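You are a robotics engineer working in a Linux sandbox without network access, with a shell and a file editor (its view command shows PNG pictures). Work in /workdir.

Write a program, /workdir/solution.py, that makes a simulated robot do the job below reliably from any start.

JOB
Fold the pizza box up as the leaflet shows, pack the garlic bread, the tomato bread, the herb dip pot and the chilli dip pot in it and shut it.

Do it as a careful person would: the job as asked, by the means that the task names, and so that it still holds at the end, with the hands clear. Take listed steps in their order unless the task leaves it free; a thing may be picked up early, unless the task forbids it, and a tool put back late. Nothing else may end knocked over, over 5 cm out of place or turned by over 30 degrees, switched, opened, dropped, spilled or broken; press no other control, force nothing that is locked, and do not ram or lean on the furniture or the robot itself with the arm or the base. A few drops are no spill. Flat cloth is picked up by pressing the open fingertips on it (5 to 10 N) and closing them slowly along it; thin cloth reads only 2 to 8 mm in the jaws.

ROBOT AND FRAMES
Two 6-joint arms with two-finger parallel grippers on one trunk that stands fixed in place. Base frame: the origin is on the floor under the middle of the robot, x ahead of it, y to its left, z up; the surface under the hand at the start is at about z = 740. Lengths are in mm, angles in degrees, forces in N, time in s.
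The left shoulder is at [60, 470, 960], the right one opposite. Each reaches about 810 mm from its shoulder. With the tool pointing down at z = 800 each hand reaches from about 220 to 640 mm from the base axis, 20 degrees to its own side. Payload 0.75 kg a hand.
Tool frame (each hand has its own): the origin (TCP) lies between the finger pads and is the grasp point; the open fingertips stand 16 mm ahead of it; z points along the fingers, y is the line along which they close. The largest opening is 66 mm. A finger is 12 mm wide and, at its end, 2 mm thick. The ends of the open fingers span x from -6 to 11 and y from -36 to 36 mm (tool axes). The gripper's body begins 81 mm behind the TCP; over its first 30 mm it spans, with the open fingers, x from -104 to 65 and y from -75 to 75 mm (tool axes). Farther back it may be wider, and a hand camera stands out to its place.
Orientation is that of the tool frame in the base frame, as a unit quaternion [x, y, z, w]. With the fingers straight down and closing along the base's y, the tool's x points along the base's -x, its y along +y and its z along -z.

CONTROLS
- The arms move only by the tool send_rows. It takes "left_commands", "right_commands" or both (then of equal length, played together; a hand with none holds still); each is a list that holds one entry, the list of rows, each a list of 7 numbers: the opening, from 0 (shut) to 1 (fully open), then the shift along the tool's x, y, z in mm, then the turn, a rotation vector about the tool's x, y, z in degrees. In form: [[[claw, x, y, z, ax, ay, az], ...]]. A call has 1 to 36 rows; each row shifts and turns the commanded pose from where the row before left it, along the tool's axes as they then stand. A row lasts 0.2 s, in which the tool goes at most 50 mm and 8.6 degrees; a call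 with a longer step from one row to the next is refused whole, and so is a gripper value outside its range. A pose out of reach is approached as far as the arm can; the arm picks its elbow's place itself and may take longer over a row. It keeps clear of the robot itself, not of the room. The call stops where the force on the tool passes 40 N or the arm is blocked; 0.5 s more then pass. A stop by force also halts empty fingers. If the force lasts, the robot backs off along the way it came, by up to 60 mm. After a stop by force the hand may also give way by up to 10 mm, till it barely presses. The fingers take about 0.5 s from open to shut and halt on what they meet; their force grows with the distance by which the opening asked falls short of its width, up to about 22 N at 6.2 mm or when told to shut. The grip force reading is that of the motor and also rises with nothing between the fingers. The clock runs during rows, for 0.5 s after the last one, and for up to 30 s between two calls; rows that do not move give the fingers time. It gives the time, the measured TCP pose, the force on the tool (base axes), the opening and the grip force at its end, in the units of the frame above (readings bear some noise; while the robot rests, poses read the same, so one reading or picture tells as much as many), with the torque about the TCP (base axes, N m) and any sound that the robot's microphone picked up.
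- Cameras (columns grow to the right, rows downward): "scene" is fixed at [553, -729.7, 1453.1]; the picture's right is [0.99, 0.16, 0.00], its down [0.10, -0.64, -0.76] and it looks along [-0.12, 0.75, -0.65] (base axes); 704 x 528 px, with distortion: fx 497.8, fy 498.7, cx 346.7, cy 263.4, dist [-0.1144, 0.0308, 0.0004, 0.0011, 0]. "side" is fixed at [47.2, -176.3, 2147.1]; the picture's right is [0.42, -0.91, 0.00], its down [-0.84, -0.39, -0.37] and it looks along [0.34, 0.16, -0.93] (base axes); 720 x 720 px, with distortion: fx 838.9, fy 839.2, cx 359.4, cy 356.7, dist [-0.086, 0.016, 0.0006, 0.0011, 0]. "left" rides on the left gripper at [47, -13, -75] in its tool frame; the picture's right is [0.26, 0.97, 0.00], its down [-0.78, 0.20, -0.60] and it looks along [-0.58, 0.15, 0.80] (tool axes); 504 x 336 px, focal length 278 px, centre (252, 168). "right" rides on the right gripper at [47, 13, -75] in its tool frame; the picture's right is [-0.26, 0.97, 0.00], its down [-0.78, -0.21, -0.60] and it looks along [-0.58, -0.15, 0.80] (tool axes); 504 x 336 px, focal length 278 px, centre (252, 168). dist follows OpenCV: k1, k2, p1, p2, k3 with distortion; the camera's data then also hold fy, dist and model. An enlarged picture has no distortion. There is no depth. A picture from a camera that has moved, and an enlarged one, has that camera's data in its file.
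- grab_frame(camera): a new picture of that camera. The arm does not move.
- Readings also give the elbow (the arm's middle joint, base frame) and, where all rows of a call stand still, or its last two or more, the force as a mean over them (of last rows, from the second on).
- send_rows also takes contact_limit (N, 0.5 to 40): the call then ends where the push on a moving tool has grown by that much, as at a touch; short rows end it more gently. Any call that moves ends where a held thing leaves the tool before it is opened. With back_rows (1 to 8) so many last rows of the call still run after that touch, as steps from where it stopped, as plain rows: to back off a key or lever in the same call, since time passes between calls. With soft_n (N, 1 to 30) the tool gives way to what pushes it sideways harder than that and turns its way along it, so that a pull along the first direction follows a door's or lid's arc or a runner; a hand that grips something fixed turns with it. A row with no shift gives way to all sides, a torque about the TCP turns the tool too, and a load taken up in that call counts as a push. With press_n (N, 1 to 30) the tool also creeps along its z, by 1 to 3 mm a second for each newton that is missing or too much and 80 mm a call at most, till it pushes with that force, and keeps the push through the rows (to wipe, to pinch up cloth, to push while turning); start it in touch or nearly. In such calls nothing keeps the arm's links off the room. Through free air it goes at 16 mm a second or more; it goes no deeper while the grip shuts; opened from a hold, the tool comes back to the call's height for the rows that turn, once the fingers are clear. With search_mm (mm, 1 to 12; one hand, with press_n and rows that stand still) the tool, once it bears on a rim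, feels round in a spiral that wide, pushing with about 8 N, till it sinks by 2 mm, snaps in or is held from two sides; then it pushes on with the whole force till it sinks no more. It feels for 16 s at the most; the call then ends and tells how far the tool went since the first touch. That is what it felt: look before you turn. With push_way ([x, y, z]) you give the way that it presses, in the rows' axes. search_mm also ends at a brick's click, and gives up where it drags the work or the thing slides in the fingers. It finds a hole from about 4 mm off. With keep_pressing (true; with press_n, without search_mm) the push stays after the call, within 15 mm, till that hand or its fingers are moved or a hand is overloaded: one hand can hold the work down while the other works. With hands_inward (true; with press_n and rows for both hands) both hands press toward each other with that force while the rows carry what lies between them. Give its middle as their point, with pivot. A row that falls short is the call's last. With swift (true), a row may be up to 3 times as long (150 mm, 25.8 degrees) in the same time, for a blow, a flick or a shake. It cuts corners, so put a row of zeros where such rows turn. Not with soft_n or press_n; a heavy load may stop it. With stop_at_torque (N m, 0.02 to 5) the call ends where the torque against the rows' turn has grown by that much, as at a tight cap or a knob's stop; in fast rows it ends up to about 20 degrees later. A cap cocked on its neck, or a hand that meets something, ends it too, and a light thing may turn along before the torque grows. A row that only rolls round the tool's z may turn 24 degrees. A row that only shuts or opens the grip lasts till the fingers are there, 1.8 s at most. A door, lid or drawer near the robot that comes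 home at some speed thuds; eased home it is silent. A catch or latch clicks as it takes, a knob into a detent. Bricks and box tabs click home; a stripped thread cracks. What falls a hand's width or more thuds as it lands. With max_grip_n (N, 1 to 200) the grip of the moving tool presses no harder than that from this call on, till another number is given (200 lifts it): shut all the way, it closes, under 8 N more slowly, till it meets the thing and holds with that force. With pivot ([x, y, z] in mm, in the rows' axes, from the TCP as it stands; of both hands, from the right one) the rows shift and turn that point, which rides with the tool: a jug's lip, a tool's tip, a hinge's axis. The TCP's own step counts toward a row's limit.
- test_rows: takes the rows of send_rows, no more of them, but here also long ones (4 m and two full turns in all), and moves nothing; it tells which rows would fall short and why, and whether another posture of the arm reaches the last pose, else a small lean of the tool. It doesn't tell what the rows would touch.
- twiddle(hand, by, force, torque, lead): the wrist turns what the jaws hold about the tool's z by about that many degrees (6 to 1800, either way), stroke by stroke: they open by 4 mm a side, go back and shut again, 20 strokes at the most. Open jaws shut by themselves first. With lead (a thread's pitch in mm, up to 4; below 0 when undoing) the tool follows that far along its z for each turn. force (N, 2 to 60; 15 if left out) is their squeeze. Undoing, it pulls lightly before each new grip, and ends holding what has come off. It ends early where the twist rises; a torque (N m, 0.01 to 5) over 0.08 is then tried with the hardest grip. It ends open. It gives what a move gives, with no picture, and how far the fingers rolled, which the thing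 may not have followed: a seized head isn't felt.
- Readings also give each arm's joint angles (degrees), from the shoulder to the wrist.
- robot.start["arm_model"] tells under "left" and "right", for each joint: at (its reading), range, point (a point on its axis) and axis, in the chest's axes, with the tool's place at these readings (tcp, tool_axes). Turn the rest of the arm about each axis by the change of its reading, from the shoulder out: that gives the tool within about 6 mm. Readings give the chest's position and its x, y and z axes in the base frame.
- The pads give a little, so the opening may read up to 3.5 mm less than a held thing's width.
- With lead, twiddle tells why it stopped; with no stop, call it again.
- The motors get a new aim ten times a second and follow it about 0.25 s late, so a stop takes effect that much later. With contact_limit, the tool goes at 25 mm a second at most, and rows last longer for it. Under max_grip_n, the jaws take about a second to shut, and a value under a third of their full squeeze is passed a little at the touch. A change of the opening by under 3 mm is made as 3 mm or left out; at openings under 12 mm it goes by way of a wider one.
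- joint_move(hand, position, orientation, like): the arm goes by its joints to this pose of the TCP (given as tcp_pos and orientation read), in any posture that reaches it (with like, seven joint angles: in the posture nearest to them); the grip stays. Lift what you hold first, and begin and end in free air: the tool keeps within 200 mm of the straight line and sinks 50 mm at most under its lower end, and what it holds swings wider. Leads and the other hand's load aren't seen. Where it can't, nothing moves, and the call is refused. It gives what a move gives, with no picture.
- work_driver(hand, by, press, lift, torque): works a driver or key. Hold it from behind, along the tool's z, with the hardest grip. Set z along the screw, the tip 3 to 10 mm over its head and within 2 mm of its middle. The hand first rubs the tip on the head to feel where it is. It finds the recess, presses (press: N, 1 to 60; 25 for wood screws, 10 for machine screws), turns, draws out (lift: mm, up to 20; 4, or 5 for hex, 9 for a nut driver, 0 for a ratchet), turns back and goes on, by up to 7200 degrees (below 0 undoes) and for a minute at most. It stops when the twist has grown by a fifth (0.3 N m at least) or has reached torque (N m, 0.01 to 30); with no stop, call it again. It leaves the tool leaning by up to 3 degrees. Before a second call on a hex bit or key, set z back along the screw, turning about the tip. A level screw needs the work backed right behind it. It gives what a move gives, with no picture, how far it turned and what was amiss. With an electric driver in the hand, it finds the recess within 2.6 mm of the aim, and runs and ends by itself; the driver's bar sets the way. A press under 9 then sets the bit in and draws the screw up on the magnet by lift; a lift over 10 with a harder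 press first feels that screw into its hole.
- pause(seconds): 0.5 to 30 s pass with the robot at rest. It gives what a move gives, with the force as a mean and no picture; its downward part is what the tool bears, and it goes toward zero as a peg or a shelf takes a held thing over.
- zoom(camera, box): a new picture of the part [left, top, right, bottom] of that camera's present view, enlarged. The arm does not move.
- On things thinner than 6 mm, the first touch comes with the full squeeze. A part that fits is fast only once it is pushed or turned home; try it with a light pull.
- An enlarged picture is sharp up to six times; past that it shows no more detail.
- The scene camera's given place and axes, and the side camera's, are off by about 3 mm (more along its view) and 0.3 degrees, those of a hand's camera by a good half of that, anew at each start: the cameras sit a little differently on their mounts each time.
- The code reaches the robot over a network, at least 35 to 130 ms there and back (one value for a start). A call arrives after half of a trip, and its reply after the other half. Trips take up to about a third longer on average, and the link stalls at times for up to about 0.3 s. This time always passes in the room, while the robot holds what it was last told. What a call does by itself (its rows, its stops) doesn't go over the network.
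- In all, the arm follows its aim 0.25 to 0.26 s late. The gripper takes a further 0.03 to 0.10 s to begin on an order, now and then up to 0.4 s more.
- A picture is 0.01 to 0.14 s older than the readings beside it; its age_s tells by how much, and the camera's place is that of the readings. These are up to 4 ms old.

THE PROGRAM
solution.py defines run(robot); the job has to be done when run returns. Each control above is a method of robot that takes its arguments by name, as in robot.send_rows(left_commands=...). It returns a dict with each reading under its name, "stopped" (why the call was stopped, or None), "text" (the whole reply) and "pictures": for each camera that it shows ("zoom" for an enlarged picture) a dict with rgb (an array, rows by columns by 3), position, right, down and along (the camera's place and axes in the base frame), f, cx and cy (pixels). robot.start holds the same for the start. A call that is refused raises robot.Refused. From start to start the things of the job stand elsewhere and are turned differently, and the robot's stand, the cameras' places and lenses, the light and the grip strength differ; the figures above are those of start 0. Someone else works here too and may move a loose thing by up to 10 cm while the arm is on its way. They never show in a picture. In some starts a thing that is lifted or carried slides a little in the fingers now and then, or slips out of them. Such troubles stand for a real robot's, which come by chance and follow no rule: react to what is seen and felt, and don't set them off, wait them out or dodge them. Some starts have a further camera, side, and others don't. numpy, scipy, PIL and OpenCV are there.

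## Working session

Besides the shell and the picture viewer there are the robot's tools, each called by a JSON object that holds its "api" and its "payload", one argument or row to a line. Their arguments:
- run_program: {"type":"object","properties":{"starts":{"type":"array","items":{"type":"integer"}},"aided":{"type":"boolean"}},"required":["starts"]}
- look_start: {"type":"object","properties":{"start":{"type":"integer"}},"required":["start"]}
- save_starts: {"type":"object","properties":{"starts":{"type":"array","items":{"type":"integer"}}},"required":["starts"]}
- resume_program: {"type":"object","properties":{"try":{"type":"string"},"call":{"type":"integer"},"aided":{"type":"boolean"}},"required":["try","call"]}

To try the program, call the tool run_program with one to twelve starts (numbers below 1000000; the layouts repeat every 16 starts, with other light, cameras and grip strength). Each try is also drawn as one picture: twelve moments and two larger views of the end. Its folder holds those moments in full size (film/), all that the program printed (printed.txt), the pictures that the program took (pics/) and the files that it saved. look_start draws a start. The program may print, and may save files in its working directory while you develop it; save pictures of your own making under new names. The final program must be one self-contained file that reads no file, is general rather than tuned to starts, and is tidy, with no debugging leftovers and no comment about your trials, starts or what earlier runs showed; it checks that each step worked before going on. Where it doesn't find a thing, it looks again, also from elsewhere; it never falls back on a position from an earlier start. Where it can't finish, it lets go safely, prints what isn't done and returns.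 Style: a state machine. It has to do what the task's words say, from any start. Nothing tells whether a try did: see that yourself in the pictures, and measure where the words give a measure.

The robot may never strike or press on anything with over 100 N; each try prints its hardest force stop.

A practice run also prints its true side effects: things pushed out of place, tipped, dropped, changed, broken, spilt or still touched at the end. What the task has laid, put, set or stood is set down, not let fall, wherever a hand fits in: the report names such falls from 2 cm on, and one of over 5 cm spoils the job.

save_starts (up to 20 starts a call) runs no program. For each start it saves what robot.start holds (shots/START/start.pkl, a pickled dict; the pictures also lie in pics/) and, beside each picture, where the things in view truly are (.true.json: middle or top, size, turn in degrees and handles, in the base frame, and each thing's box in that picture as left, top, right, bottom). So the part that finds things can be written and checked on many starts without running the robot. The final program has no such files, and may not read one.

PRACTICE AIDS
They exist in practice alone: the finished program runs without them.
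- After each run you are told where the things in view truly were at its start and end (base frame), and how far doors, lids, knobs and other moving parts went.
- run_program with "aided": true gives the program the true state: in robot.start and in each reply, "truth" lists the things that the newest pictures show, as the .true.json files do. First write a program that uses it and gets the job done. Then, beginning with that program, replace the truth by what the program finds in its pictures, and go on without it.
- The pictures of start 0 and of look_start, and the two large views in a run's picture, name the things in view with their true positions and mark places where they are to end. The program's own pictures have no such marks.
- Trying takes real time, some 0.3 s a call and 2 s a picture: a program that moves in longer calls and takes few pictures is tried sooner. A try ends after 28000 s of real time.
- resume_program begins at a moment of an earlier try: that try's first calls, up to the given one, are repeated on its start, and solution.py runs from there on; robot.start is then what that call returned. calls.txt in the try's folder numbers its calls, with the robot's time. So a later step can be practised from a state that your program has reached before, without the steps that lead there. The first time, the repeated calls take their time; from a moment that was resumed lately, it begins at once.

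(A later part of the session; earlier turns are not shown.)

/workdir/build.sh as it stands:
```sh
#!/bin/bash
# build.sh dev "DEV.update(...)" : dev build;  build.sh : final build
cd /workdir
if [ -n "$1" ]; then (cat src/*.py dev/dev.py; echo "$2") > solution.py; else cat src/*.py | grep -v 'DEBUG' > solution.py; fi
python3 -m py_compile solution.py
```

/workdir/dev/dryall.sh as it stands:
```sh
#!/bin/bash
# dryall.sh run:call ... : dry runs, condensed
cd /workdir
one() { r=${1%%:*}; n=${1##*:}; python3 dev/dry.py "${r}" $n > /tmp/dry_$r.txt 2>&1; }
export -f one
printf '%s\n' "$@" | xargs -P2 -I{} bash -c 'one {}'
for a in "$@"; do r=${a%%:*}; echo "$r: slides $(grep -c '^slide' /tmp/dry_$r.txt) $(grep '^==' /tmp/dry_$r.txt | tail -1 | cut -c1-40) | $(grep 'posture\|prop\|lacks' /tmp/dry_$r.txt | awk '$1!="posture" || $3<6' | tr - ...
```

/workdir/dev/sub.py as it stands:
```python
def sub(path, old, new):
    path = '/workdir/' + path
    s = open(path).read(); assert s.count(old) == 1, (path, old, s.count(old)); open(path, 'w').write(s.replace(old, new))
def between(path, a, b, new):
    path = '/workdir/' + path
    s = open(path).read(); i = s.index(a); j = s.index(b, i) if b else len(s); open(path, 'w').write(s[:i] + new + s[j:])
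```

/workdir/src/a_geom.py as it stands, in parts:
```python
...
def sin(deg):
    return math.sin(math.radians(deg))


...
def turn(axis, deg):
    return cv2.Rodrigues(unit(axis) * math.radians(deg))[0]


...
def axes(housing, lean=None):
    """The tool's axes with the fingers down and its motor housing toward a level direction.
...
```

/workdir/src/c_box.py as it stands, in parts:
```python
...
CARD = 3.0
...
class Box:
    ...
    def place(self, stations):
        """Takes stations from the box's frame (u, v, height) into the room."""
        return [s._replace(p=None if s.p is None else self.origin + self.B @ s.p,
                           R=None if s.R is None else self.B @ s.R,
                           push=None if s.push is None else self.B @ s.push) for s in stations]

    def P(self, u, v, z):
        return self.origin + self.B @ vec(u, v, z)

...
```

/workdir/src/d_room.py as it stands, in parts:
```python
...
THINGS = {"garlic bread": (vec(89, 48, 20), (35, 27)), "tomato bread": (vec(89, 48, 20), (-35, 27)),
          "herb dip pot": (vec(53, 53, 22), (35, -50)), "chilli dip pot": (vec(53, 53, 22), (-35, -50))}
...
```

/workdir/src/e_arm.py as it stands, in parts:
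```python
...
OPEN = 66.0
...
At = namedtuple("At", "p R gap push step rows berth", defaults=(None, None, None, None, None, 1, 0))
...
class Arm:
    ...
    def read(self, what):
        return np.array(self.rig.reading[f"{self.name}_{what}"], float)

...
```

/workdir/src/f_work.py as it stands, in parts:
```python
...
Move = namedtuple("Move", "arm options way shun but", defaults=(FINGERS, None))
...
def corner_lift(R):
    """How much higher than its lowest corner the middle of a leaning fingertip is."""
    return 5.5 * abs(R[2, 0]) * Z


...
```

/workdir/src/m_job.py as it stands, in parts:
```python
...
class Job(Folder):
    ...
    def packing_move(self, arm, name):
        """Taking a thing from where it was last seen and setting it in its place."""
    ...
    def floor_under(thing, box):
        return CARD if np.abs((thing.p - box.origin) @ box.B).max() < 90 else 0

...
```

{"api": "resume_program", "payload": {
  "try": "114_start183",
  "call": 668,
  "aided": true
}}

```text
start 183: the program ran to its end; ended at 1967 s after 248 calls; force stops 2, the hardest at 46 N; side effects: none; picture: runs/127_start183/film.png
truly, at the start (base frame, mm): pizza box middle [488.0, 145.0, 741.0], turned 171.0 degrees; garlic bread middle [342.0, 406.0, 750.0], turned -54.0 degrees; pizza box inside top [488.0, 144.0, 743.0], turned 171.0 degrees; tomato bread middle [632.0, 476.0, 750.0], turned -93.0 degrees; herb dip pot middle [453.0, -300.0, 751.0], turned -60.0 degrees; chilli dip pot middle [591.0, -276.0, 751.0], turned -118.0 degrees; pizza box right side middle [374.0, 164.0, 741.0], turned to 0.0 degrees (shut 90.0, open 0.0); pizza box right front ear middle [394.0, 285.0, 741.0], turned to -0.0 degrees (shut 90.0, open 0.0);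 pizza box right lid wing middle [345.0, -74.0, 741.0], turned to 0.0 degrees (shut 90.0, open 0.0); pizza box right back ear middle [355.0, 45.0, 741.0], turned to 0.0 degrees (shut 90.0, open 0.0); pizza box front wall middle [508.0, 265.0, 741.0], turned to -0.0 degrees (shut 90.0, open 0.0); pizza box wall top middle [512.0, 292.0, 741.0], turned to -0.0 degrees (shut 90.0, open 0.0); pizza box lid middle [450.0, -88.0, 741.0], turned to 0.0 degrees (shut 90.0, open 0.0); pizza box inner wall middle [517.0, 318.0, 741.0], turned to 0.0 degrees (shut 90.0, open 0.0); pizza box lid flap middle [433.0, -197.0, 741.0], turned to 0.0 degrees (shut 90.0, open 0.0); pizza box back wall middle [469.0, 26.0, 741.0], turned to -0.0 degrees (shut 90.0, open 0.0)
truly, at the end (base frame, mm): pizza box middle [493.0, 120.0, 741.0], turned 175.0 degrees; garlic bread middle [528.0, 138.0, 753.0], turned 177.0 degrees; pizza box inside top [493.0, 118.0, 743.0], turned 175.0 degrees; tomato bread middle [455.0, 150.0, 753.0], turned -3.0 degrees; herb dip pot middle [524.0, 68.0, 754.0], turned -122.0 degrees; chilli dip pot middle [440.0, 82.0, 754.0], turned -46.0 degrees; pump barrel middle [355.0, -492.0, 794.0], turned -90.0 degrees; pump plunger middle [355.0, -438.0, 811.0], turned -90.0 degrees; pump barrel middle [355.0, -382.0, 794.0], turned -90.0 degrees; pump plunger middle [355.0, -548.0, 811.0], turned -90.0 degrees; sauce jar middle [520.0, -545.0, 780.0], turned -93.0 degrees; pump lid middle [511.0, -416.0, 768.0], turned -86.0 degrees; pizza box wall top middle [502.0, 213.0, 790.0], turned to 78.6 degrees (shut 90.0, open 0.0); pizza box front wall middle [502.0, 216.0, 766.0], turned to 89.5 degrees (shut 90.0, open 0.0); pizza box inner wall middle [501.0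, 209.0, 767.0], turned to 100.3 degrees (shut 90.0, open 0.0); drip tray middle [310.0, -735.0, 749.0], turned -88.0 degrees
truly, parts that move: pizza box right side turns from 90 (shut) to 0 (open) degrees: 0 at the start, 0 to 89.2 on the way, 89.1 at the end; pizza box right front ear turns from 90 (shut) to 0 (open) degrees: -0 at the start, -0 to 90.8 on the way, 89.6 at the end; pizza box right lid wing turns from 90 (shut) to 0 (open) degrees: 0 at the start, 0 to 172 on the way, 87.8 at the end; pizza box right back ear turns from 90 (shut) to 0 (open) degrees: 0 at the start, 0 to 117.7 on the way, 88.6 at the end; pizza box front wall turns from 90 (shut) to 0 (open) degrees: -0 at the start, -0 to 90.5 on the way, 89.5 at the end; pizza box wall top turns from 90 (shut) to 0 (open) degrees: -0 at the start, -0 to 87.6 on the way, 78.6 at the end; pizza box lid turns from 90 (shut) to 0 (open) degrees: 0 at the start, -2.2 to 92.3 on the way, 58.1 at the end; pizza box inner wall turns from 90 (shut) to 0 (open) degrees: 0 at the start, 0 to 102.7 on the way, 100.3 at the end
While bringing the lid over: stopped in row 2 (right hand): the arm was blocked (hand on something outside); the commanded pose is now the measured one
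While lifting the lid off the table: stopped in row 14 (left hand): the force on the tool passed its limit at 46 N (the readings are from after the stop); the commanded pose is now the measured one
While shutting the lid: the wings have not entered the box
While shutting the lid: stopped in row 9 (left hand): the force on the tool passed its limit at 40 N (the readings are from after the stop) (hand on the other arm); the commanded pose is now the measu
Not done: bringing the lid over, shutting the lid, the last check
```

```bash
cd /workdir && cat $(ls -d runs/*_start183 | tail -1)/log.txt | grep -v 'thing \|pinch\|posture' | sed 's/\[[^]]*\] err//' | cut -c1-130 | awk '!/look/ || /Wg|BW/'
```

```text
resume 114_start183 668
== swing_lid @668 t=1454 real=0
slide [382.4  78.8   3.6] to [420. 110.   0.]
  snap 691 wall up [433. 122.   2.] tip 6 fW 89 FW 90 WT 86 IW 94 BW 7 lid 90 fWg 102
   at call < _logged < play < bring_lid_over < swing_lid
  snap 698 trouble [450. 135.   9.] tip 0 FW 89 WT 85 IW 94 BW 9 lid 90 fWg 100
  look 711 * 0.94/744  [-2.9  2.9  0.7] BW 13/10 lid 42/46 fWg 112/100
== swing_lid @711 t=1540 real=78
== fold_wings @711 t=1540 real=78
slide [446.1 139.9   8.7] to [420. 125.   0.]
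  look 725 r 0.94/29  [-4.   1.   0.6] tip 6/0 fBE 84/69 fWg 111/100
   miss [-1.9 -5.  -3.9] F [-1.8 -0.8 12.6]
  look 733 r 0.98/252  [-1.8  1.9  0.2] fBE 83/69 nWg 107/103
== fold_wings @733 t=1592 real=123
== lift_lid_off @733 t=1592 real=123
  look 737 r 0.98/298  [-2.   3.2  0.3] fBE 82/69 BW 1/0 lid 1/2
   prop (-10, 0.4)
  STOP 746 send_rows stopped in row 14 (left hand): the force on the tool passed its limit at 46 N 
While lifting the lid off the table: stopped in row 14 (left hand): the force on the tool passed its limit at 46 N (the readings a
   at call < _logged < play < move < go < prop_lid < lift_lid_off
  snap 750 trouble [425. 122.   1.] tip 4 fW 88 FW 90 WT 77 IW 102 BW 13 lid 52
  look 764 * 0.99/787  [-2.9  3.3  0.4] BW 3/4 lid 12/11 nWg 88/87
== lift_lid_off @764 t=1663 real=175
== pack @766 t=1669 real=178
== swing_lid @766 t=1669 real=178
  snap 779 wall up [432. 136.   1.] tip 0 FW 90 WT 78 IW 103 BW 50 lid 69 fWg 100
  snap 786 ajar [445. 143.   4.] tip 0 FW 90 WT 78 IW 101 BW 64 lid 62 fWg 100
== shut @786 t=1704 real=218
  look 788 l 0.93/92  [-6.8  2.1  0.3] nBE 89/105 fBE 76/97 BW 61/58 lid 61/64
While shutting the lid: the wings have not entered the box
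   at press_lid_shut < shut
  snap 791 trouble [472. 211. -11.] tip 0 fW 89 WT 78 BW 33 lid 53 fWg 100 flap 60
  look 804 * 0.97/736  [-4.4  3.6  0.5] BW 19 lid 28/34 nWg 89/86 fWg 100/100 flap 71/60
== shut @804 t=1738 real=250
== swing_lid @804 t=1738 real=250
slide [467.6 214.6 -11.5] to [420. 155.   0.]
  snap 825 wall up [422. 155.   0.] tip 0 FW 90 WT 78 IW 102 BW 82 lid 57 fWg 100 flap 63
  snap 832 ajar [427. 153.   0.] tip 0 FW 90 WT 78 IW 101 BW 90 lid 80 fWg 100 flap 62
== shut @832 t=1789 real=302
  look 834 l 1.00/89  [-5.   3.4  0.3] BW 92/90 lid 81/83
837 tuck [427. 152.   0.] nFE 90 fFE 90 nBE 91 fBE 90 FW 90 WT 78 IW 101 BW 89 lid 89 flap 13 | p[-0.2 59.3 66.9] d[-0.2 -1.   5.6
  snap 843 let go [428. 152.   0.] tip 0 FW 90 WT 78 IW 101 BW 79 lid 59 fWg 100 flap 39
  look 846 l 0.90/150  [-1.9  2.7  0. ] BW 27 lid 79 flap 85/44
== shut @846 t=1829 real=344
== swing_lid @846 t=1829 real=344
  snap 857 wall up [428. 154.   0.] tip 0 fW 89 FW 90 WT 79 IW 102 BW 90 lid 38 fWg 100
  snap 864 ajar [435. 155.   1.] tip 0 FW 90 WT 79 IW 100 BW 90 lid 72 fWg 100 flap 40
== shut @864 t=1858 real=377
  look 866 l 0.74/95  [ 1.9 28.  -0.2] BW 90/90 lid 72/72 flap 84/40
869 tuck [438. 155.   0.] nFE 90 fFE 90 nBE 89 fBE 89 FW 90 WT 79 IW 100 BW 87 lid 86 flap 37 | p[ 6.5 74.8 60. ] d[ 6.5 14.5 -1.3
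  snap 875 let go [439. 154.   0.] tip 0 FW 90 WT 79 IW 100 BW 83 lid 64 fWg 100 flap -5
  look 878 l 0.93/159  [-3.   3.2 -0.3] BW 27 lid 83 flap 85/-3
== shut @878 t=1898 real=419
== swing_lid @878 t=1898 real=419
  snap 889 wall up [439. 155.   0.] tip 0 fW 89 FW 90 WT 79 IW 102 BW 90 lid 44 fWg 100
  snap 896 ajar [442. 154.  -1.] tip 0 FW 90 WT 79 IW 100 BW 90 lid 83 fWg 100 flap -10
== shut @896 t=1928 real=458
  look 898 l 0.70/57  [-5.1 31.3  0.3] BW 5/90 lid -20/89 flap 85/-8
  STOP 899 send_rows stopped in row 9 (left hand): the force on the tool passed its limit at 40 N (the readings are from after the
While shutting the lid: stopped in row 9 (left hand): the force on the tool passed its limit at 40 N (the readings are from after 
   at call < _logged < play < move < hover < press_lid_shut < shut
  snap 903 trouble [493. 119.  -5.] tip 0 fW 89 WT 79 BW 87 lid 91 fWg 100 flap -7
  look 916 * 0.46/242  [232.5 -13.6 -89.9] nBE -36/89 fBE 63/87 BW 0/53 lid 9/58 nWg 59/88 fWg 42/100 flap 87/-5
== shut @916 t=1966 real=506
Not done: bringing the lid over, shutting the lid, the last check
```

```bash
cd /workdir && dev/dryall.sh 110_start{161,162,163,165,167,168,169,170,171,173,174,175}:60 095_start{4,6}:60 072_start0:60 102_start{12,3}:60 114_start{178,183,188}:60 | cut -c1-200 && ./build.sh dev "DEV.update(max_trouble=99)" && cp -r src backup/src_128
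```

```text
110_start161: slides 7 == check @617 t=1054 cpu=20 [420. 170.   |  | The box is folded, packed and shut. 
110_start162: slides 7 == check @619 t=1069 cpu=23 [420. 125.   |  posture right 5 0  | The box is folded, packed and shut. 
110_start163: slides 8 == check @635 t=1101 cpu=20 [375. 215.   |  posture right 4 0 posture right 2 13  | The box is folded, packed and shut. 
110_start165: slides 8 == check @637 t=1101 cpu=18 [419. 200.   |  | The box is folded, packed and shut. 
110_start167: slides 5 == check @596 t=1024 cpu=16 [420. 125.   |  posture right 1 0  | The box is folded, packed and shut. 
110_start168: slides 8 == check @626 t=1091 cpu=24 [419. 185.   |  posture right 3 0 posture left 4 7  | The box is folded, packed and shut. 
110_start169: slides 4 == check @599 t=1024 cpu=17 [420. 140.   |  posture right 5 0 posture right 4 0 posture right 2 5  | The box is folded, packed and shut. 
110_start170: slides 7 == check @617 t=1041 cpu=16 [400. 170.   |  posture right 2 0  | The box is folded, packed and shut. 
110_start171: slides 6 == pack @574 t=984 cpu=18 [414.  50.   0 |  posture right 5 0  | While packing: there is no place for the box that suits the next move    at arrange < pack 
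110_start173: slides 4 == check @599 t=1019 cpu=14 [400. 185.   |  posture left 1 14 posture right 2 0  | The box is folded, packed and shut. 
110_start174: slides 7 == check @623 t=1064 cpu=19 [375. 200.   |  | The box is folded, packed and shut. 
110_start175: slides 6 == check @608 t=1051 cpu=21 [420. 170.   |  posture right 4 13  | The box is folded, packed and shut. 
095_start4: slides 8 == check @637 t=1099 cpu=20 [375. 215.   |  | The box is folded, packed and shut. 
095_start6: slides 6 == check @617 t=1064 cpu=18 [429. 200.   |  posture right 5 13  | The box is folded, packed and shut. 
072_start0: slides 7 == check @617 t=1039 cpu=19 [375. 185.   |  | The box is folded, packed and shut. 
102_start12: slides 6 == check @603 t=1035 cpu=23 [399. 185.   |  | The box is folded, packed and shut. 
102_start3: slides 8 == check @631 t=1074 cpu=23 [375. 215.   |  posture right 4 2  | The box is folded, packed and shut. 
114_start178: slides 8 == check @627 t=1078 cpu=27 [420. 155.   |  posture right 4 0  | The box is folded, packed and shut. 
114_start183: slides 7 == check @623 t=1068 cpu=15 [420. 125.   |  posture right 5 0  | The box is folded, packed and shut. 
114_start188: slides 8 == check @629 t=1094 cpu=24 [419. 200.   |  | The box is folded, packed and shut. 
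```

```bash
cd /workdir && python3 - <<'E'
exec(open('dev/sub.py').read())
between('src/m_job.py', "    def packing_move(self, arm, name):", "    @staticmethod\n    def floor_under", '''    def packing_move(self, arm, name):
        """Taking a thing from where it was last seen and setting it in its place."""
        thing, (size, slot) = self.room.things[name], THINGS[name]
        # In the box, fingers that lean farther would bear on the front wall or bend an ear back.
        steepest = 34 if thing.is_bread else 26

        def way(posture, box):
            yaw, cant, lean, s = posture
            now, put_lean = self.room.things[name], np.clip(lean, -steepest, steepest)
            along = turn(Z, yaw + (now.yaw if now.is_bread else 0)) @ X
            pick, put = (At(p + 5 * Z + corner_lift(R) + 8 * R[:, 2] * [1, 1, 0], R, gap) for p, R, gap in (
                (now.p + (self.floor_under(now, box) + 20 * abs(sin(cant))) * Z, turn(along, cant) @ axes(along, lean * along), OPEN),
                (box.P(*slot, CARD + 0.5 + 0.4 * size[0] * abs(sin(lean - put_lean))), box.B @ axes(s * Y, put_lean * s * Y), 60)))
            watch = pick._replace(p=pick.p + 40 * Z - 40 * pick.R[:, 2] - 35 * along)
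            berth = -8 if self.floor_under(now, box) else 4 if now.is_bread else 14
            return [put._replace(berth=-8), put._replace(p=put.p + 70 * Z), pick._replace(berth=berth), watch._replace(berth=berth)]

        grips = product((0, 180), (0, 5, -5, 10, -10)) if thing.is_bread else product(range(0, 360, 30), [0])
        return Move(arm, [(0.5 * abs(lean) + 1.4 * abs(cant), (yaw, cant, lean, s)) for yaw, cant in grips
                          for lean in (0, 10, -10, 18, -18, 26, -26, 34, -34, 42, -42) for s in (1, -1)], way, 0, name)

''')
E
grep -n "^def steepest" src/*.py; sed -i 's/steepest = 34 if/most = 34 if/; s/np.clip(lean, -steepest, steepest)/np.clip(lean, -most, most)/' src/m_job.py
dev/dryall.sh 110_start{163,168,169,171,173,175}:60 095_start6:60 102_start3:60 | cut -c1-200
```

```text
src/b_cam.py:92:def steepest(s, fall, least):
110_start163: slides 8 == check @635 t=1101 cpu=26 [375. 215.   |  posture right 4 0 posture right 2 13  | The box is folded, packed and shut. 
110_start168: slides 8 == check @626 t=1090 cpu=28 [419. 185.   |  posture right 3 0 posture left 4 7  | The box is folded, packed and shut. 
110_start169: slides 4 == check @599 t=1024 cpu=22 [420. 140.   |  posture right 5 0 posture right 4 0 posture right 2 5  | The box is folded, packed and shut. 
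110_start171: slides 7 == check @627 t=1092 cpu=27 [419. 185.   |  posture right 5 0 posture right 5 21  | The box is folded, packed and shut. 
110_start173: slides 4 == check @599 t=1019 cpu=14 [400. 185.   |  posture left 1 14 posture right 2 0  | The box is folded, packed and shut. 
110_start175: slides 6 == check @608 t=1051 cpu=26 [420. 170.   |  | The box is folded, packed and shut. 
095_start6: slides 6 == check @617 t=1064 cpu=20 [429. 200.   |  posture right 5 13  | The box is folded, packed and shut. 
102_start3: slides 8 == check @631 t=1074 cpu=28 [375. 215.   |  posture right 4 2  | The box is folded, packed and shut. 
```

```bash
cd /workdir && cat dev/why.py | head -24; for r in 110_start163 110_start169 110_start173; do EXTRA=/workdir/dev/why.py python3 dev/dry.py $r 60 swing_lid 2>&1 | sed -n '/== pack/,$p' | cut -c1-200 | tail -14; done
```

```text
# EXTRA for dry.py: prints what limits each chosen posture
_pf = Worker.posture_for
def limits(self, move, posture, box, with_other=True):
    arm = move.arm; q = None; worst = {}
    surface, others = box.surface(), self.other_balls(arm)
    for st in move.way(posture, box):
        q = arm.solve(st.p, st.R, q, rounds=2)
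        if q is None: return 'unreachable'
        b = arm.balls(q, OPEN if st.gap is None else st.gap)
        d = dict(low=np.degrees((q - LOW).min()), high=np.degrees((HIGH - q).min()), q5=np.degrees(q[4] - 0.09), elbow=np.degrees(0.8 * (q[2] - 0.4)),
                 room=self.room.clearance(b, RADII, move.but) + 3, table=(b[:, 2] - RADII - TABLE)[FINGERS:].min() + 3,
                 box=(cdist(b[move.shun:], surface).min(1) - RADII[move.shun:]).min() + 3)
        if others is not None: d['other'] = (cdist(b, others) - RADII - RADII[:, None]).min() + 3
        for k, v in d.items(): worst[k] = min(worst.get(k, 99), v)
    return ' '.join(f'{k} {v:.0f}' for k, v in worst.items() if v < 15)
def posture_for(self, move):
    try: p = _pf(self, move)
    except Trouble:
        c = self.choose(move, self.box, None)
        print('   NO ROOM; without other:', c is not NO_CHOICE and limits(self, move, c.posture, self.box)); raise
    s = limits(self, move, p, self.box)
    if s: print('     limits', traceback.extract_stack()[-3].name, traceback.extract_stack()[-4].name, s)
    return p
Worker.posture_for = posture_for
     limits run run box 9
== pack @537 t=902 cpu=12 [420. 155.   0.]
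     limits run run box 9
== pack @553 t=935 cpu=12 [420. 155.   0.]
slide [420. 155.   0.] to [375. 140.   0.]
   pinch the front wall 8
   posture right 2 13
     limits run run high 2 elbow 10 room 12 box 9
== pack @582 t=995 cpu=21 [375. 140.   0.]
   posture right 11 13
     limits run run high 11 box 9
== pack @598 t=1023 cpu=26 [375. 140.   0.]
== swing_lid @598 t=1023 cpu=26 [375. 140.   0.]
HALT
== pack @484 t=786 cpu=11 [420. 110.   0.]
     limits run run box 9
== pack @501 t=822 cpu=11 [420. 110.   0.]
     limits run run box 9
== pack @517 t=858 cpu=11 [420. 110.   0.]
slide [420. 110.   0.] to [375.  95.   0.]
   pinch the front wall 8
   posture right 2 5
     limits run run high 4 q5 15 elbow 8 room 2 box 9
== pack @546 t=918 cpu=21 [375.  95.   0.]
     limits run run box 10
== pack @562 t=946 cpu=21 [375.  95.   0.]
== swing_lid @562 t=946 cpu=21 [375.  95.   0.]
HALT
== pack @484 t=792 cpu=8 [420. 170.   0.]
     limits run run box 9
== pack @501 t=827 cpu=8 [420. 170.   0.]
     limits run run box 9
== pack @517 t=855 cpu=9 [420. 170.   0.]
slide [420. 170.   0.] to [375.  65.   0.]
   pinch the front wall 8
   posture right 11 5
     limits run run high 11 room 13 box 9
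== pack @546 t=911 cpu=13 [375.  65.   0.]
     limits run run box 10
== pack @562 t=939 cpu=13 [375.  65.   0.]
== swing_lid @562 t=939 cpu=13 [375.  65.   0.]
HALT
```

```bash
cd /workdir && ls && wc -l src/*.py && cat build.sh
```

```text
__pycache__
backup
build.sh
dev
exp
old
pics
runs
shots
solution.py
src
start0
t1.py
t2.py
t3.py
t4.py
t5.py
t6.py
t7.py
t8.py
t9.py
   164 src/a_geom.py
    99 src/b_cam.py
   305 src/c_box.py
   151 src/d_room.py
   282 src/e_arm.py
   352 src/f_work.py
   437 src/g_fold.py
   371 src/m_job.py
  2161 total
#!/bin/bash
# build.sh dev "DEV.update(...)" : dev build;  build.sh : final build
cd /workdir
if [ -n "$1" ]; then (cat src/*.py dev/dev.py; echo "$2") > solution.py; else cat src/*.py | grep -v 'DEBUG' > solution.py; fi
python3 -m py_compile solution.py
```

```bash
cd /workdir && ./build.sh dev "DEV.update(max_trouble=99)" && tail -3 solution.py && wc -l solution.py
```

```text
    except _Halt: print('HALT')
    except Exception: print(traceback.format_exc()); raise
DEV.update(max_trouble=99)
2292 solution.py
```

{"api": "run_program", "payload": {
  "starts": [186,187,189,191,192,193,194,195,196,197,198,199],
  "aided": false
}}

```text
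start 186: the program ran to its end; ended at 1659 s after 738 calls; force stops 0; side effects: none; picture: runs/128_start186/film.png
truly, at the start (base frame, mm): pizza box middle [397.0, 153.0, 741.0], turned -175.0 degrees; garlic bread middle [433.0, 509.0, 750.0], turned -121.0 degrees; pizza box inside top [397.0, 152.0, 743.0], turned -175.0 degrees; tomato bread middle [650.0, 405.0, 750.0], turned -75.0 degrees; herb dip pot middle [345.0, -288.0, 751.0], turned -86.0 degrees; chilli dip pot middle [631.0, -300.0, 751.0], turned -127.0 degrees; pizza box right lid wing middle [313.0, -95.0, 741.0], turned to 0.0 degrees (shut 90.0, open 0.0); pizza box lid middle [418.0, -82.0, 741.0], turned to 0.0 degrees (shut 90.0, open 0.0); pizza box right back ear middle [293.0, 23.0, 741.0], turned to 0.0 degrees (shut 90.0, open 0.0); pizza box back wall middle [408.0, 33.0, 741.0], turned to -0.0 degrees (shut 90.0, open 0.0); pizza box lid flap middle [428.0, -192.0, 741.0], turned to 0.0 degrees (shut 90.0, open 0.0); pizza box left lid wing middle [524.0, -76.0, 741.0], turned to 0.0 degrees (shut 90.0, open 0.0); pizza box front wall middle [386.0, 274.0, 741.0], turned to -0.0 degrees (shut 90.0, open 0.0); pizza box wall top middle [384.0, 301.0, 741.0], turned to -0.0 degrees (shut 90.0, open 0.0); pizza box left back ear middle [523.0, 44.0, 741.0], turned to 0.0 degrees (shut 90.0, open 0.0); pizza box right front ear middle [271.0, 265.0, 741.0], turned to -0.0 degrees (shut 90.0, open 0.0)
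truly, at the end (base frame, mm): pizza box middle [422.0, 120.0, 741.0], turned -180.0 degrees; garlic bread middle [454.0, 149.0, 753.0], turned 0.0 degrees; pizza box inside top [422.0, 118.0, 743.0], turned -180.0 degrees; tomato bread middle [386.0, 148.0, 753.0], turned 0.0 degrees; herb dip pot middle [457.0, 73.0, 754.0], turned -175.0 degrees; chilli dip pot middle [389.0, 66.0, 754.0], turned -98.0 degrees; pump barrel middle [355.0, -492.0, 794.0], turned -90.0 degrees; pump plunger middle [355.0, -438.0, 811.0], turned -90.0 degrees; pump barrel middle [355.0, -382.0, 794.0], turned -90.0 degrees; pump plunger middle [355.0, -548.0, 811.0], turned -90.0 degrees; pizza box wall top middle [421.0, 213.0, 790.0], turned to 83.1 degrees (shut 90.0, open 0.0); sauce jar middle [520.0, -545.0, 780.0], turned -93.0 degrees; pizza box right front ear middle [359.0, 213.0, 766.0], turned to 89.6 degrees (shut 90.0, open 0.0); pump lid middle [511.0, -416.0, 768.0], turned -86.0 degrees; pizza box front wall middle [421.0, 216.0, 766.0], turned to 89.4 degrees (shut 90.0, open 0.0); pizza box inner wall middle [421.0, 209.0, 767.0], turned to 96.0 degrees (shut 90.0, open 0.0)
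truly, parts that move: pizza box right lid wing turns from 90 (shut) to 0 (open) degrees: 0 at the start, 0 to 170.8 on the way, 94.1 at the end; pizza box lid turns from 90 (shut) to 0 (open) degrees: 0 at the start, -11.3 to 92.3 on the way, 92.3 at the end; pizza box right back ear turns from 90 (shut) to 0 (open) degrees: 0 at the start, -44.8 to 153.3 on the way, 89.5 at the end; pizza box back wall turns from 90 (shut) to 0 (open) degrees: -0 at the start, -0.3 to 90.6 on the way, 88.9 at the end; pizza box lid flap turns from 90 (shut) to 0 (open) degrees: 0 at the start, -25.5 to 126.2 on the way, 87.7 at the end; pizza box left lid wing turns from 90 (shut) to 0 (open) degrees: 0 at the start, 0 to 172 on the way, 102.1 at the end; pizza box front wall turns from 90 (shut) to 0 (open) degrees: -0 at the start, -0.2 to 90.5 on the way, 89.4 at the end; pizza box wall top turns from 90 (shut) to 0 (open) degrees: -0 at the start, -0.1 to 97.1 on the way, 83.1 at the end
While raising the side walls: left hand out of reach, approached as far as the arm can: row 7 (row 7: the arm can't take that pose from this posture; short by 9.0 mm and 5.0 degrees)
While raising the side walls: left hand out of reach, approached as far as the arm can: row 7 (row 7: the arm can't take that pose from this posture; short by 9.0 mm and 4.0 degrees)
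The box is folded, packed and shut.

start 187: the program ran to its end; ended at 1771 s after 778 calls; force stops 1, the hardest at 40 N; side effects: none; picture: runs/128_start187/film.png
truly, at the start (base frame, mm): pizza box middle [455.0, 139.0, 741.0], turned 177.0 degrees; garlic bread middle [490.0, 423.0, 750.0], turned -106.0 degrees; pizza box inside top [455.0, 138.0, 743.0], turned 177.0 degrees; tomato bread middle [626.0, 489.0, 750.0], turned -109.0 degrees; herb dip pot middle [522.0, -303.0, 751.0], turned -86.0 degrees; chilli dip pot middle [690.0, -156.0, 751.0], turned -111.0 degrees; pizza box inner wall middle [464.0, 314.0, 741.0], turned to 0.0 degrees (shut 90.0, open 0.0); pizza box wall top middle [463.0, 287.0, 741.0], turned to -0.0 degrees (shut 90.0, open 0.0); pizza box front wall middle [461.0, 260.0, 741.0], turned to -0.0 degrees (shut 90.0, open 0.0); pizza box right front ear middle [346.0, 268.0, 741.0], turned to -0.0 degrees (shut 90.0, open 0.0); pizza box left front ear middle [577.0, 255.0, 741.0], turned to -0.0 degrees (shut 90.0, open 0.0); pizza box right lid wing middle [336.0, -94.0, 741.0], turned to 0.0 degrees (shut 90.0, open 0.0); pizza box right side middle [339.0, 146.0, 741.0], turned to 0.0 degrees (shut 90.0, open 0.0); pizza box right back ear middle [333.0, 26.0, 741.0], turned to 0.0 degrees (shut 90.0, open 0.0); pizza box left side middle [570.0, 133.0, 741.0], turned to 0.0 degrees (shut 90.0, open 0.0); pizza box lid middle [442.0, -97.0, 741.0], turned to 0.0 degrees (shut 90.0, open 0.0)
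truly, at the end (base frame, mm): pizza box middle [425.0, 196.0, 741.0], turned -178.0 degrees; garlic bread middle [458.0, 216.0, 753.0], turned -177.0 degrees; pizza box inside top [425.0, 194.0, 743.0], turned -178.0 degrees; tomato bread middle [387.0, 221.0, 753.0], turned -178.0 degrees; herb dip pot middle [465.0, 143.0, 754.0], turned -83.0 degrees; chilli dip pot middle [394.0, 140.0, 754.0], turned -49.0 degrees; pump barrel middle [455.0, -492.0, 794.0], turned -90.0 degrees; pump plunger middle [455.0, -438.0, 811.0], turned -90.0 degrees; pump barrel middle [455.0, -382.0, 794.0], turned -90.0 degrees; pump plunger middle [455.0, -548.0, 811.0], turned -90.0 degrees; pizza box wall top middle [423.0, 290.0, 790.0], turned to 84.3 degrees (shut 90.0, open 0.0); pizza box right front ear middle [360.0, 288.0, 766.0], turned to 89.6 degrees (shut 90.0, open 0.0); pizza box front wall middle [422.0, 293.0, 766.0], turned to 89.4 degrees (shut 90.0, open 0.0); pizza box inner wall middle [423.0, 286.0, 767.0], turned to 94.8 degrees (shut 90.0, open 0.0); pizza box lid flap middle [423.0, 281.0, 767.0], turned to 86.4 degrees (shut 90.0, open 0.0); pizza box left front ear middle [485.0, 291.0, 766.0], turned to 89.6 degrees (shut 90.0, open 0.0)
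truly, parts that move: pizza box inner wall turns from 90 (shut) to 0 (open) degrees: 0 at the start, -2.4 to 106.5 on the way, 94.8 at the end; pizza box wall top turns from 90 (shut) to 0 (open) degrees: -0 at the start, -0.1 to 97.4 on the way, 84.3 at the end; pizza box front wall turns from 90 (shut) to 0 (open) degrees: -0 at the start, -0.2 to 90.5 on the way, 89.4 at the end; pizza box right front ear turns from 90 (shut) to 0 (open) degrees: -0 at the start, -42.7 to 150.9 on the way, 89.6 at the end; pizza box left front ear turns from 90 (shut) to 0 (open) degrees: -0 at the start, -29 to 150.1 on the way, 89.6 at the end; pizza box right lid wing turns from 90 (shut) to 0 (open) degrees: 0 at the start, 0 to 165.2 on the way, 90.6 at the end; pizza box right side turns from 90 (shut) to 0 (open) degrees: 0 at the start, 0 to 150.3 on the way, 89.5 at the end; pizza box right back ear turns from 90 (shut) to 0 (open) degrees: 0 at the start, -42.7 to 152 on the way, 89.5 at the end
While raising the side walls: stopped in row 6 (left hand): the force on the tool passed its limit at 40 N (the readings are from after the stop); the commanded pose is now the measured one
The box is folded, packed and shut.

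start 189: the program ran to its end; ended at 1776 s after 776 calls; force stops 0; side effects: none; picture: runs/128_start189/film.png
truly, at the start (base frame, mm): pizza box middle [445.0, 60.0, 741.0], turned 147.0 degrees; garlic bread middle [399.0, 368.0, 750.0], turned -75.0 degrees; pizza box inside top [444.0, 59.0, 743.0], turned 147.0 degrees; tomato bread middle [520.0, 385.0, 750.0], turned -117.0 degrees; herb dip pot middle [445.0, -292.0, 751.0], turned -77.0 degrees; chilli dip pot middle [638.0, -287.0, 751.0], turned -108.0 degrees; pizza box right front ear middle [415.0, 226.0, 741.0], turned to -0.0 degrees (shut 90.0, open 0.0); pizza box right side middle [348.0, 123.0, 741.0], turned to 0.0 degrees (shut 90.0, open 0.0); pizza box lid middle [316.0, -138.0, 741.0], turned to 0.0 degrees (shut 90.0, open 0.0); pizza box front wall middle [511.0, 161.0, 741.0], turned to -0.0 degrees (shut 90.0, open 0.0); pizza box wall top middle [526.0, 184.0, 741.0], turned to -0.0 degrees (shut 90.0, open 0.0); pizza box inner wall middle [541.0, 207.0, 741.0], turned to 0.0 degrees (shut 90.0, open 0.0); pizza box left lid wing middle [403.0, -198.0, 741.0], turned to 0.0 degrees (shut 90.0, open 0.0); pizza box back wall middle [379.0, -41.0, 741.0], turned to -0.0 degrees (shut 90.0, open 0.0); pizza box right lid wing middle [226.0, -83.0, 741.0], turned to 0.0 degrees (shut 90.0, open 0.0); pizza box lid flap middle [255.0, -231.0, 741.0], turned to 0.0 degrees (shut 90.0, open 0.0)
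truly, at the end (base frame, mm): pizza box middle [421.0, 130.0, 741.0], turned -179.0 degrees; pizza box inside top [421.0, 129.0, 743.0], turned -179.0 degrees; tomato bread middle [383.0, 162.0, 753.0], turned 3.0 degrees; chilli dip pot middle [386.0, 76.0, 754.0], turned -17.0 degrees; pump barrel middle [355.0, -492.0, 794.0], turned -90.0 degrees; pump plunger middle [355.0, -438.0, 811.0], turned -90.0 degrees; pump barrel middle [355.0, -382.0, 794.0], turned -90.0 degrees; pump plunger middle [355.0, -548.0, 811.0], turned -90.0 degrees; pizza box wall top middle [419.0, 224.0, 790.0], turned to 84.8 degrees (shut 90.0, open 0.0); pizza box right front ear middle [357.0, 222.0, 766.0], turned to 89.6 degrees (shut 90.0, open 0.0); sauce jar middle [520.0, -545.0, 780.0], turned -93.0 degrees; pizza box front wall middle [419.0, 227.0, 766.0], turned to 89.4 degrees (shut 90.0, open 0.0); pump lid middle [511.0, -416.0, 768.0], turned -86.0 degrees; pizza box inner wall middle [419.0, 220.0, 767.0], turned to 94.3 degrees (shut 90.0, open 0.0); pizza box lid flap middle [420.0, 216.0, 766.0], turned to 86.0 degrees (shut 90.0, open 0.0); pizza box left front ear middle [482.0, 225.0, 766.0], turned to 89.6 degrees (shut 90.0, open 0.0)
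truly, parts that move: pizza box right front ear turns from 90 (shut) to 0 (open) degrees: -0 at the start, -37.5 to 152.1 on the way, 89.6 at the end; pizza box right side turns from 90 (shut) to 0 (open) degrees: 0 at the start, 0 to 149 on the way, 89.5 at the end; pizza box lid turns from 90 (shut) to 0 (open) degrees: 0 at the start, -11.3 to 93.7 on the way, 93.7 at the end; pizza box front wall turns from 90 (shut) to 0 (open) degrees: -0 at the start, -0.2 to 90.5 on the way, 89.4 at the end; pizza box wall top turns from 90 (shut) to 0 (open) degrees: -0 at the start, -0.1 to 97.5 on the way, 84.8 at the end; pizza box inner wall turns from 90 (shut) to 0 (open) degrees: 0 at the start, -3.1 to 106.8 on the way, 94.3 at the end; pizza box left lid wing turns from 90 (shut) to 0 (open) degrees: 0 at the start, 0 to 172 on the way, 102.1 at the end; pizza box back wall turns from 90 (shut) to 0 (open) degrees: -0 at the start, -0.8 to 90.6 on the way, 87.5 at the end
The box is folded, packed and shut.

start 191: the program ran to its end; ended at 1689 s after 770 calls; force stops 3, the hardest at 40 N; side effects: none; picture: runs/128_start191/film.png
truly, at the start (base frame, mm): pizza box middle [447.0, 134.0, 741.0], turned -176.0 degrees; garlic bread middle [465.0, 433.0, 750.0], turned -69.0 degrees; pizza box inside top [448.0, 132.0, 743.0], turned -176.0 degrees; tomato bread middle [642.0, 459.0, 750.0], turned -116.0 degrees; herb dip pot middle [453.0, -312.0, 751.0], turned -82.0 degrees; chilli dip pot middle [661.0, -163.0, 751.0], turned -134.0 degrees; pizza box right lid wing middle [357.0, -112.0, 741.0], turned to 0.0 degrees (shut 90.0, open 0.0); pizza box right back ear middle [340.0, 6.0, 741.0], turned to 0.0 degrees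 (shut 90.0, open 0.0); pizza box right front ear middle [324.0, 248.0, 741.0], turned to -0.0 degrees (shut 90.0, open 0.0); pizza box wall top middle [438.0, 281.0, 741.0], turned to -0.0 degrees (shut 90.0, open 0.0); pizza box front wall middle [440.0, 254.0, 741.0], turned to -0.0 degrees (shut 90.0, open 0.0); pizza box inner wall middle [436.0, 308.0, 741.0], turned to 0.0 degrees (shut 90.0, open 0.0); pizza box lid middle [463.0, -102.0, 741.0], turned to 0.0 degrees (shut 90.0, open 0.0); pizza box back wall middle [455.0, 13.0, 741.0], turned to -0.0 degrees (shut 90.0, open 0.0); pizza box right side middle [332.0, 126.0, 741.0], turned to 0.0 degrees (shut 90.0, open 0.0); pizza box lid flap middle [470.0, -213.0, 741.0], turned to 0.0 degrees (shut 90.0, open 0.0)
truly, at the end (base frame, mm): pizza box middle [422.0, 124.0, 741.0], turned -180.0 degrees; garlic bread middle [455.0, 147.0, 753.0], turned -179.0 degrees; pizza box inside top [422.0, 122.0, 743.0], turned -180.0 degrees; tomato bread middle [384.0, 148.0, 753.0], turned -179.0 degrees; herb dip pot middle [456.0, 69.0, 754.0], turned -146.0 degrees; chilli dip pot middle [390.0, 73.0, 754.0], turned -74.0 degrees; pump barrel middle [355.0, -492.0, 794.0], turned -90.0 degrees; pump plunger middle [355.0, -438.0, 811.0], turned -90.0 degrees; pump barrel middle [355.0, -382.0, 794.0], turned -90.0 degrees; pump plunger middle [355.0, -548.0, 811.0], turned -90.0 degrees; pizza box wall top middle [422.0, 217.0, 790.0], turned to 85.1 degrees (shut 90.0, open 0.0); pizza box right front ear middle [359.0, 217.0, 766.0], turned to 89.6 degrees (shut 90.0, open 0.0); sauce jar middle [520.0, -545.0, 780.0], turned -93.0 degrees; pump lid middle [511.0, -416.0, 768.0], turned -86.0 degrees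; pizza box front wall middle [422.0, 221.0, 766.0], turned to 89.4 degrees (shut 90.0, open 0.0); pizza box inner wall middle [422.0, 214.0, 766.0], turned to 94.0 degrees (shut 90.0, open 0.0)
truly, parts that move: pizza box right lid wing turns from 90 (shut) to 0 (open) degrees: 0 at the start, 0 to 169.6 on the way, 87.8 at the end; pizza box right back ear turns from 90 (shut) to 0 (open) degrees: 0 at the start, -48 to 150.6 on the way, 89.4 at the end; pizza box right front ear turns from 90 (shut) to 0 (open) degrees: -0 at the start, -48.3 to 151.7 on the way, 89.6 at the end; pizza box wall top turns from 90 (shut) to 0 (open) degrees: -0 at the start, -0.1 to 97.2 on the way, 85.1 at the end; pizza box front wall turns from 90 (shut) to 0 (open) degrees: -0 at the start, -0.2 to 90.5 on the way, 89.4 at the end; pizza box inner wall turns from 90 (shut) to 0 (open) degrees: 0 at the start, -2.3 to 106.2 on the way, 94 at the end; pizza box lid turns from 90 (shut) to 0 (open) degrees: 0 at the start, -13.3 to 93.2 on the way, 93.2 at the end; pizza box back wall turns from 90 (shut) to 0 (open) degrees: -0 at the start, -1 to 90.6 on the way, 87.5 at the end
While raising the side walls: stopped in row 1 (left hand): the force on the tool passed its limit at 40 N (the readings are from after the stop); the commanded pose is now the measured one
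While raising back wall and lid: stopped in row 6 (left hand): the force on the tool passed its limit at 40 N (the readings are from after the stop); the commanded pose is now the measured one
The box is folded, packed and shut.

start 192: the program ran to its end; ended at 1790 s after 765 calls; force stops 0; side effects: none; picture: runs/128_start192/film.png
truly, at the start (base frame, mm): pizza box middle [421.0, 93.0, 741.0], turned 170.0 degrees; garlic bread middle [545.0, 350.0, 750.0], turned -57.0 degrees; pizza box inside top [421.0, 91.0, 743.0], turned 170.0 degrees; tomato bread middle [670.0, 433.0, 750.0], turned -63.0 degrees; herb dip pot middle [491.0, -306.0, 751.0], turned -114.0 degrees; chilli dip pot middle [623.0, -308.0, 751.0], turned -76.0 degrees; pizza box right lid wing middle [277.0, -126.0, 741.0], turned to 0.0 degrees (shut 90.0, open 0.0); pizza box right back ear middle [287.0, -7.0, 741.0], turned to 0.0 degrees (shut 90.0, open 0.0); pizza box lid middle [382.0, -140.0, 741.0], turned to 0.0 degrees (shut 90.0, open 0.0); pizza box back wall middle [401.0, -26.0, 741.0], turned to -0.0 degrees (shut 90.0, open 0.0); pizza box right front ear middle [328.0, 233.0, 741.0], turned to -0.0 degrees (shut 90.0, open 0.0); pizza box right side middle [307.0, 112.0, 741.0], turned to 0.0 degrees (shut 90.0, open 0.0); pizza box lid flap middle [364.0, -250.0, 741.0], turned to 0.0 degrees (shut 90.0, open 0.0); pizza box front wall middle [441.0, 212.0, 741.0], turned to -0.0 degrees (shut 90.0, open 0.0); pizza box wall top middle [446.0, 239.0, 741.0], turned to -0.0 degrees (shut 90.0, open 0.0); pizza box inner wall middle [450.0, 265.0, 741.0], turned to 0.0 degrees (shut 90.0, open 0.0)
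truly, at the end (base frame, mm): pizza box middle [376.0, 194.0, 741.0], turned -178.0 degrees; garlic bread middle [408.0, 220.0, 753.0], turned -177.0 degrees; tomato bread middle [337.0, 222.0, 753.0], turned 2.0 degrees; herb dip pot middle [412.0, 144.0, 754.0], turned 158.0 degrees; chilli dip pot middle [343.0, 144.0, 754.0], turned -14.0 degrees; pump barrel middle [405.0, -492.0, 794.0], turned -90.0 degrees; pump plunger middle [405.0, -438.0, 811.0], turned -90.0 degrees; pump barrel middle [405.0, -382.0, 794.0], turned -90.0 degrees; pump plunger middle [405.0, -548.0, 811.0], turned -90.0 degrees; pizza box wall top middle [373.0, 287.0, 790.0], turned to 85.8 degrees (shut 90.0, open 0.0); pizza box front wall middle [373.0, 291.0, 766.0], turned to 89.4 degrees (shut 90.0, open 0.0); pizza box inner wall middle [373.0, 284.0, 766.0], turned to 93.4 degrees (shut 90.0, open 0.0); pizza box lid flap middle [374.0, 279.0, 766.0], turned to 85.9 degrees (shut 90.0, open 0.0); pizza box left front ear middle [436.0, 289.0, 766.0], turned to 89.6 degrees (shut 90.0, open 0.0); pizza box lid middle [376.0, 187.0, 787.0], turned to 93.8 degrees (shut 90.0, open 0.0); pizza box right side middle [285.0, 191.0, 766.0], turned to 89.5 degrees (shut 90.0, open 0.0)
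truly, parts that move: pizza box right lid wing turns from 90 (shut) to 0 (open) degrees: 0 at the start, 0 to 172 on the way, 94.6 at the end; pizza box right back ear turns from 90 (shut) to 0 (open) degrees: 0 at the start, -33.2 to 153.1 on the way, 89.4 at the end; pizza box lid turns from 90 (shut) to 0 (open) degrees: 0 at the start, -11.1 to 93.8 on the way, 93.8 at the end; pizza box back wall turns from 90 (shut) to 0 (open) degrees: -0 at the start, -1 to 90.6 on the way, 87.5 at the end; pizza box right front ear turns from 90 (shut) to 0 (open) degrees: -0 at the start, -33.3 to 153.4 on the way, 89.6 at the end; pizza box right side turns from 90 (shut) to 0 (open) degrees: 0 at the start, 0 to 148 on the way, 89.5 at the end; pizza box lid flap turns from 90 (shut) to 0 (open) degrees: 0 at the start, -25.8 to 126 on the way, 85.9 at the end; pizza box front wall turns from 90 (shut) to 0 (open) degrees: -0 at the start, -0.1 to 90.5 on the way, 89.4 at the end
While raising the side walls: left hand out of reach, approached as far as the arm can: row 6 (row 6: the arm can't take that pose from this posture; short by 5.0 mm and 1.0 degrees)
The box is folded, packed and shut.

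start 193: the program ran to its end; ended at 2057 s after 973 calls; force stops 0; side effects: none; picture: runs/128_start193/film.png
truly, at the start (base frame, mm): pizza box middle [366.0, 99.0, 741.0], turned 173.0 degrees; garlic bread middle [299.0, 477.0, 750.0], turned -86.0 degrees; pizza box inside top [366.0, 98.0, 743.0], turned 173.0 degrees; tomato bread middle [551.0, 505.0, 750.0], turned -66.0 degrees; herb dip pot middle [448.0, -315.0, 751.0], turned -81.0 degrees; chilli dip pot middle [648.0, -183.0, 751.0], turned -80.0 degrees; pizza box inner wall middle [387.0, 273.0, 741.0], turned to 0.0 degrees (shut 90.0, open 0.0); pizza box wall top middle [384.0, 247.0, 741.0], turned to -0.0 degrees (shut 90.0, open 0.0); pizza box front wall middle [380.0, 219.0, 741.0], turned to -0.0 degrees (shut 90.0, open 0.0); pizza box left front ear middle [495.0, 207.0, 741.0], turned to -0.0 degrees (shut 90.0, open 0.0); pizza box right front ear middle [266.0, 235.0, 741.0], turned to -0.0 degrees (shut 90.0, open 0.0); pizza box right lid wing middle [232.0, -125.0, 741.0], turned to 0.0 degrees (shut 90.0, open 0.0); pizza box right back ear middle [237.0, -6.0, 741.0], turned to 0.0 degrees (shut 90.0, open 0.0); pizza box lid middle [337.0, -135.0, 741.0], turned to 0.0 degrees (shut 90.0, open 0.0); pizza box back wall middle [351.0, -20.0, 741.0], turned to -0.0 degrees (shut 90.0, open 0.0); pizza box left side middle [481.0, 85.0, 741.0], turned to 0.0 degrees (shut 90.0, open 0.0)
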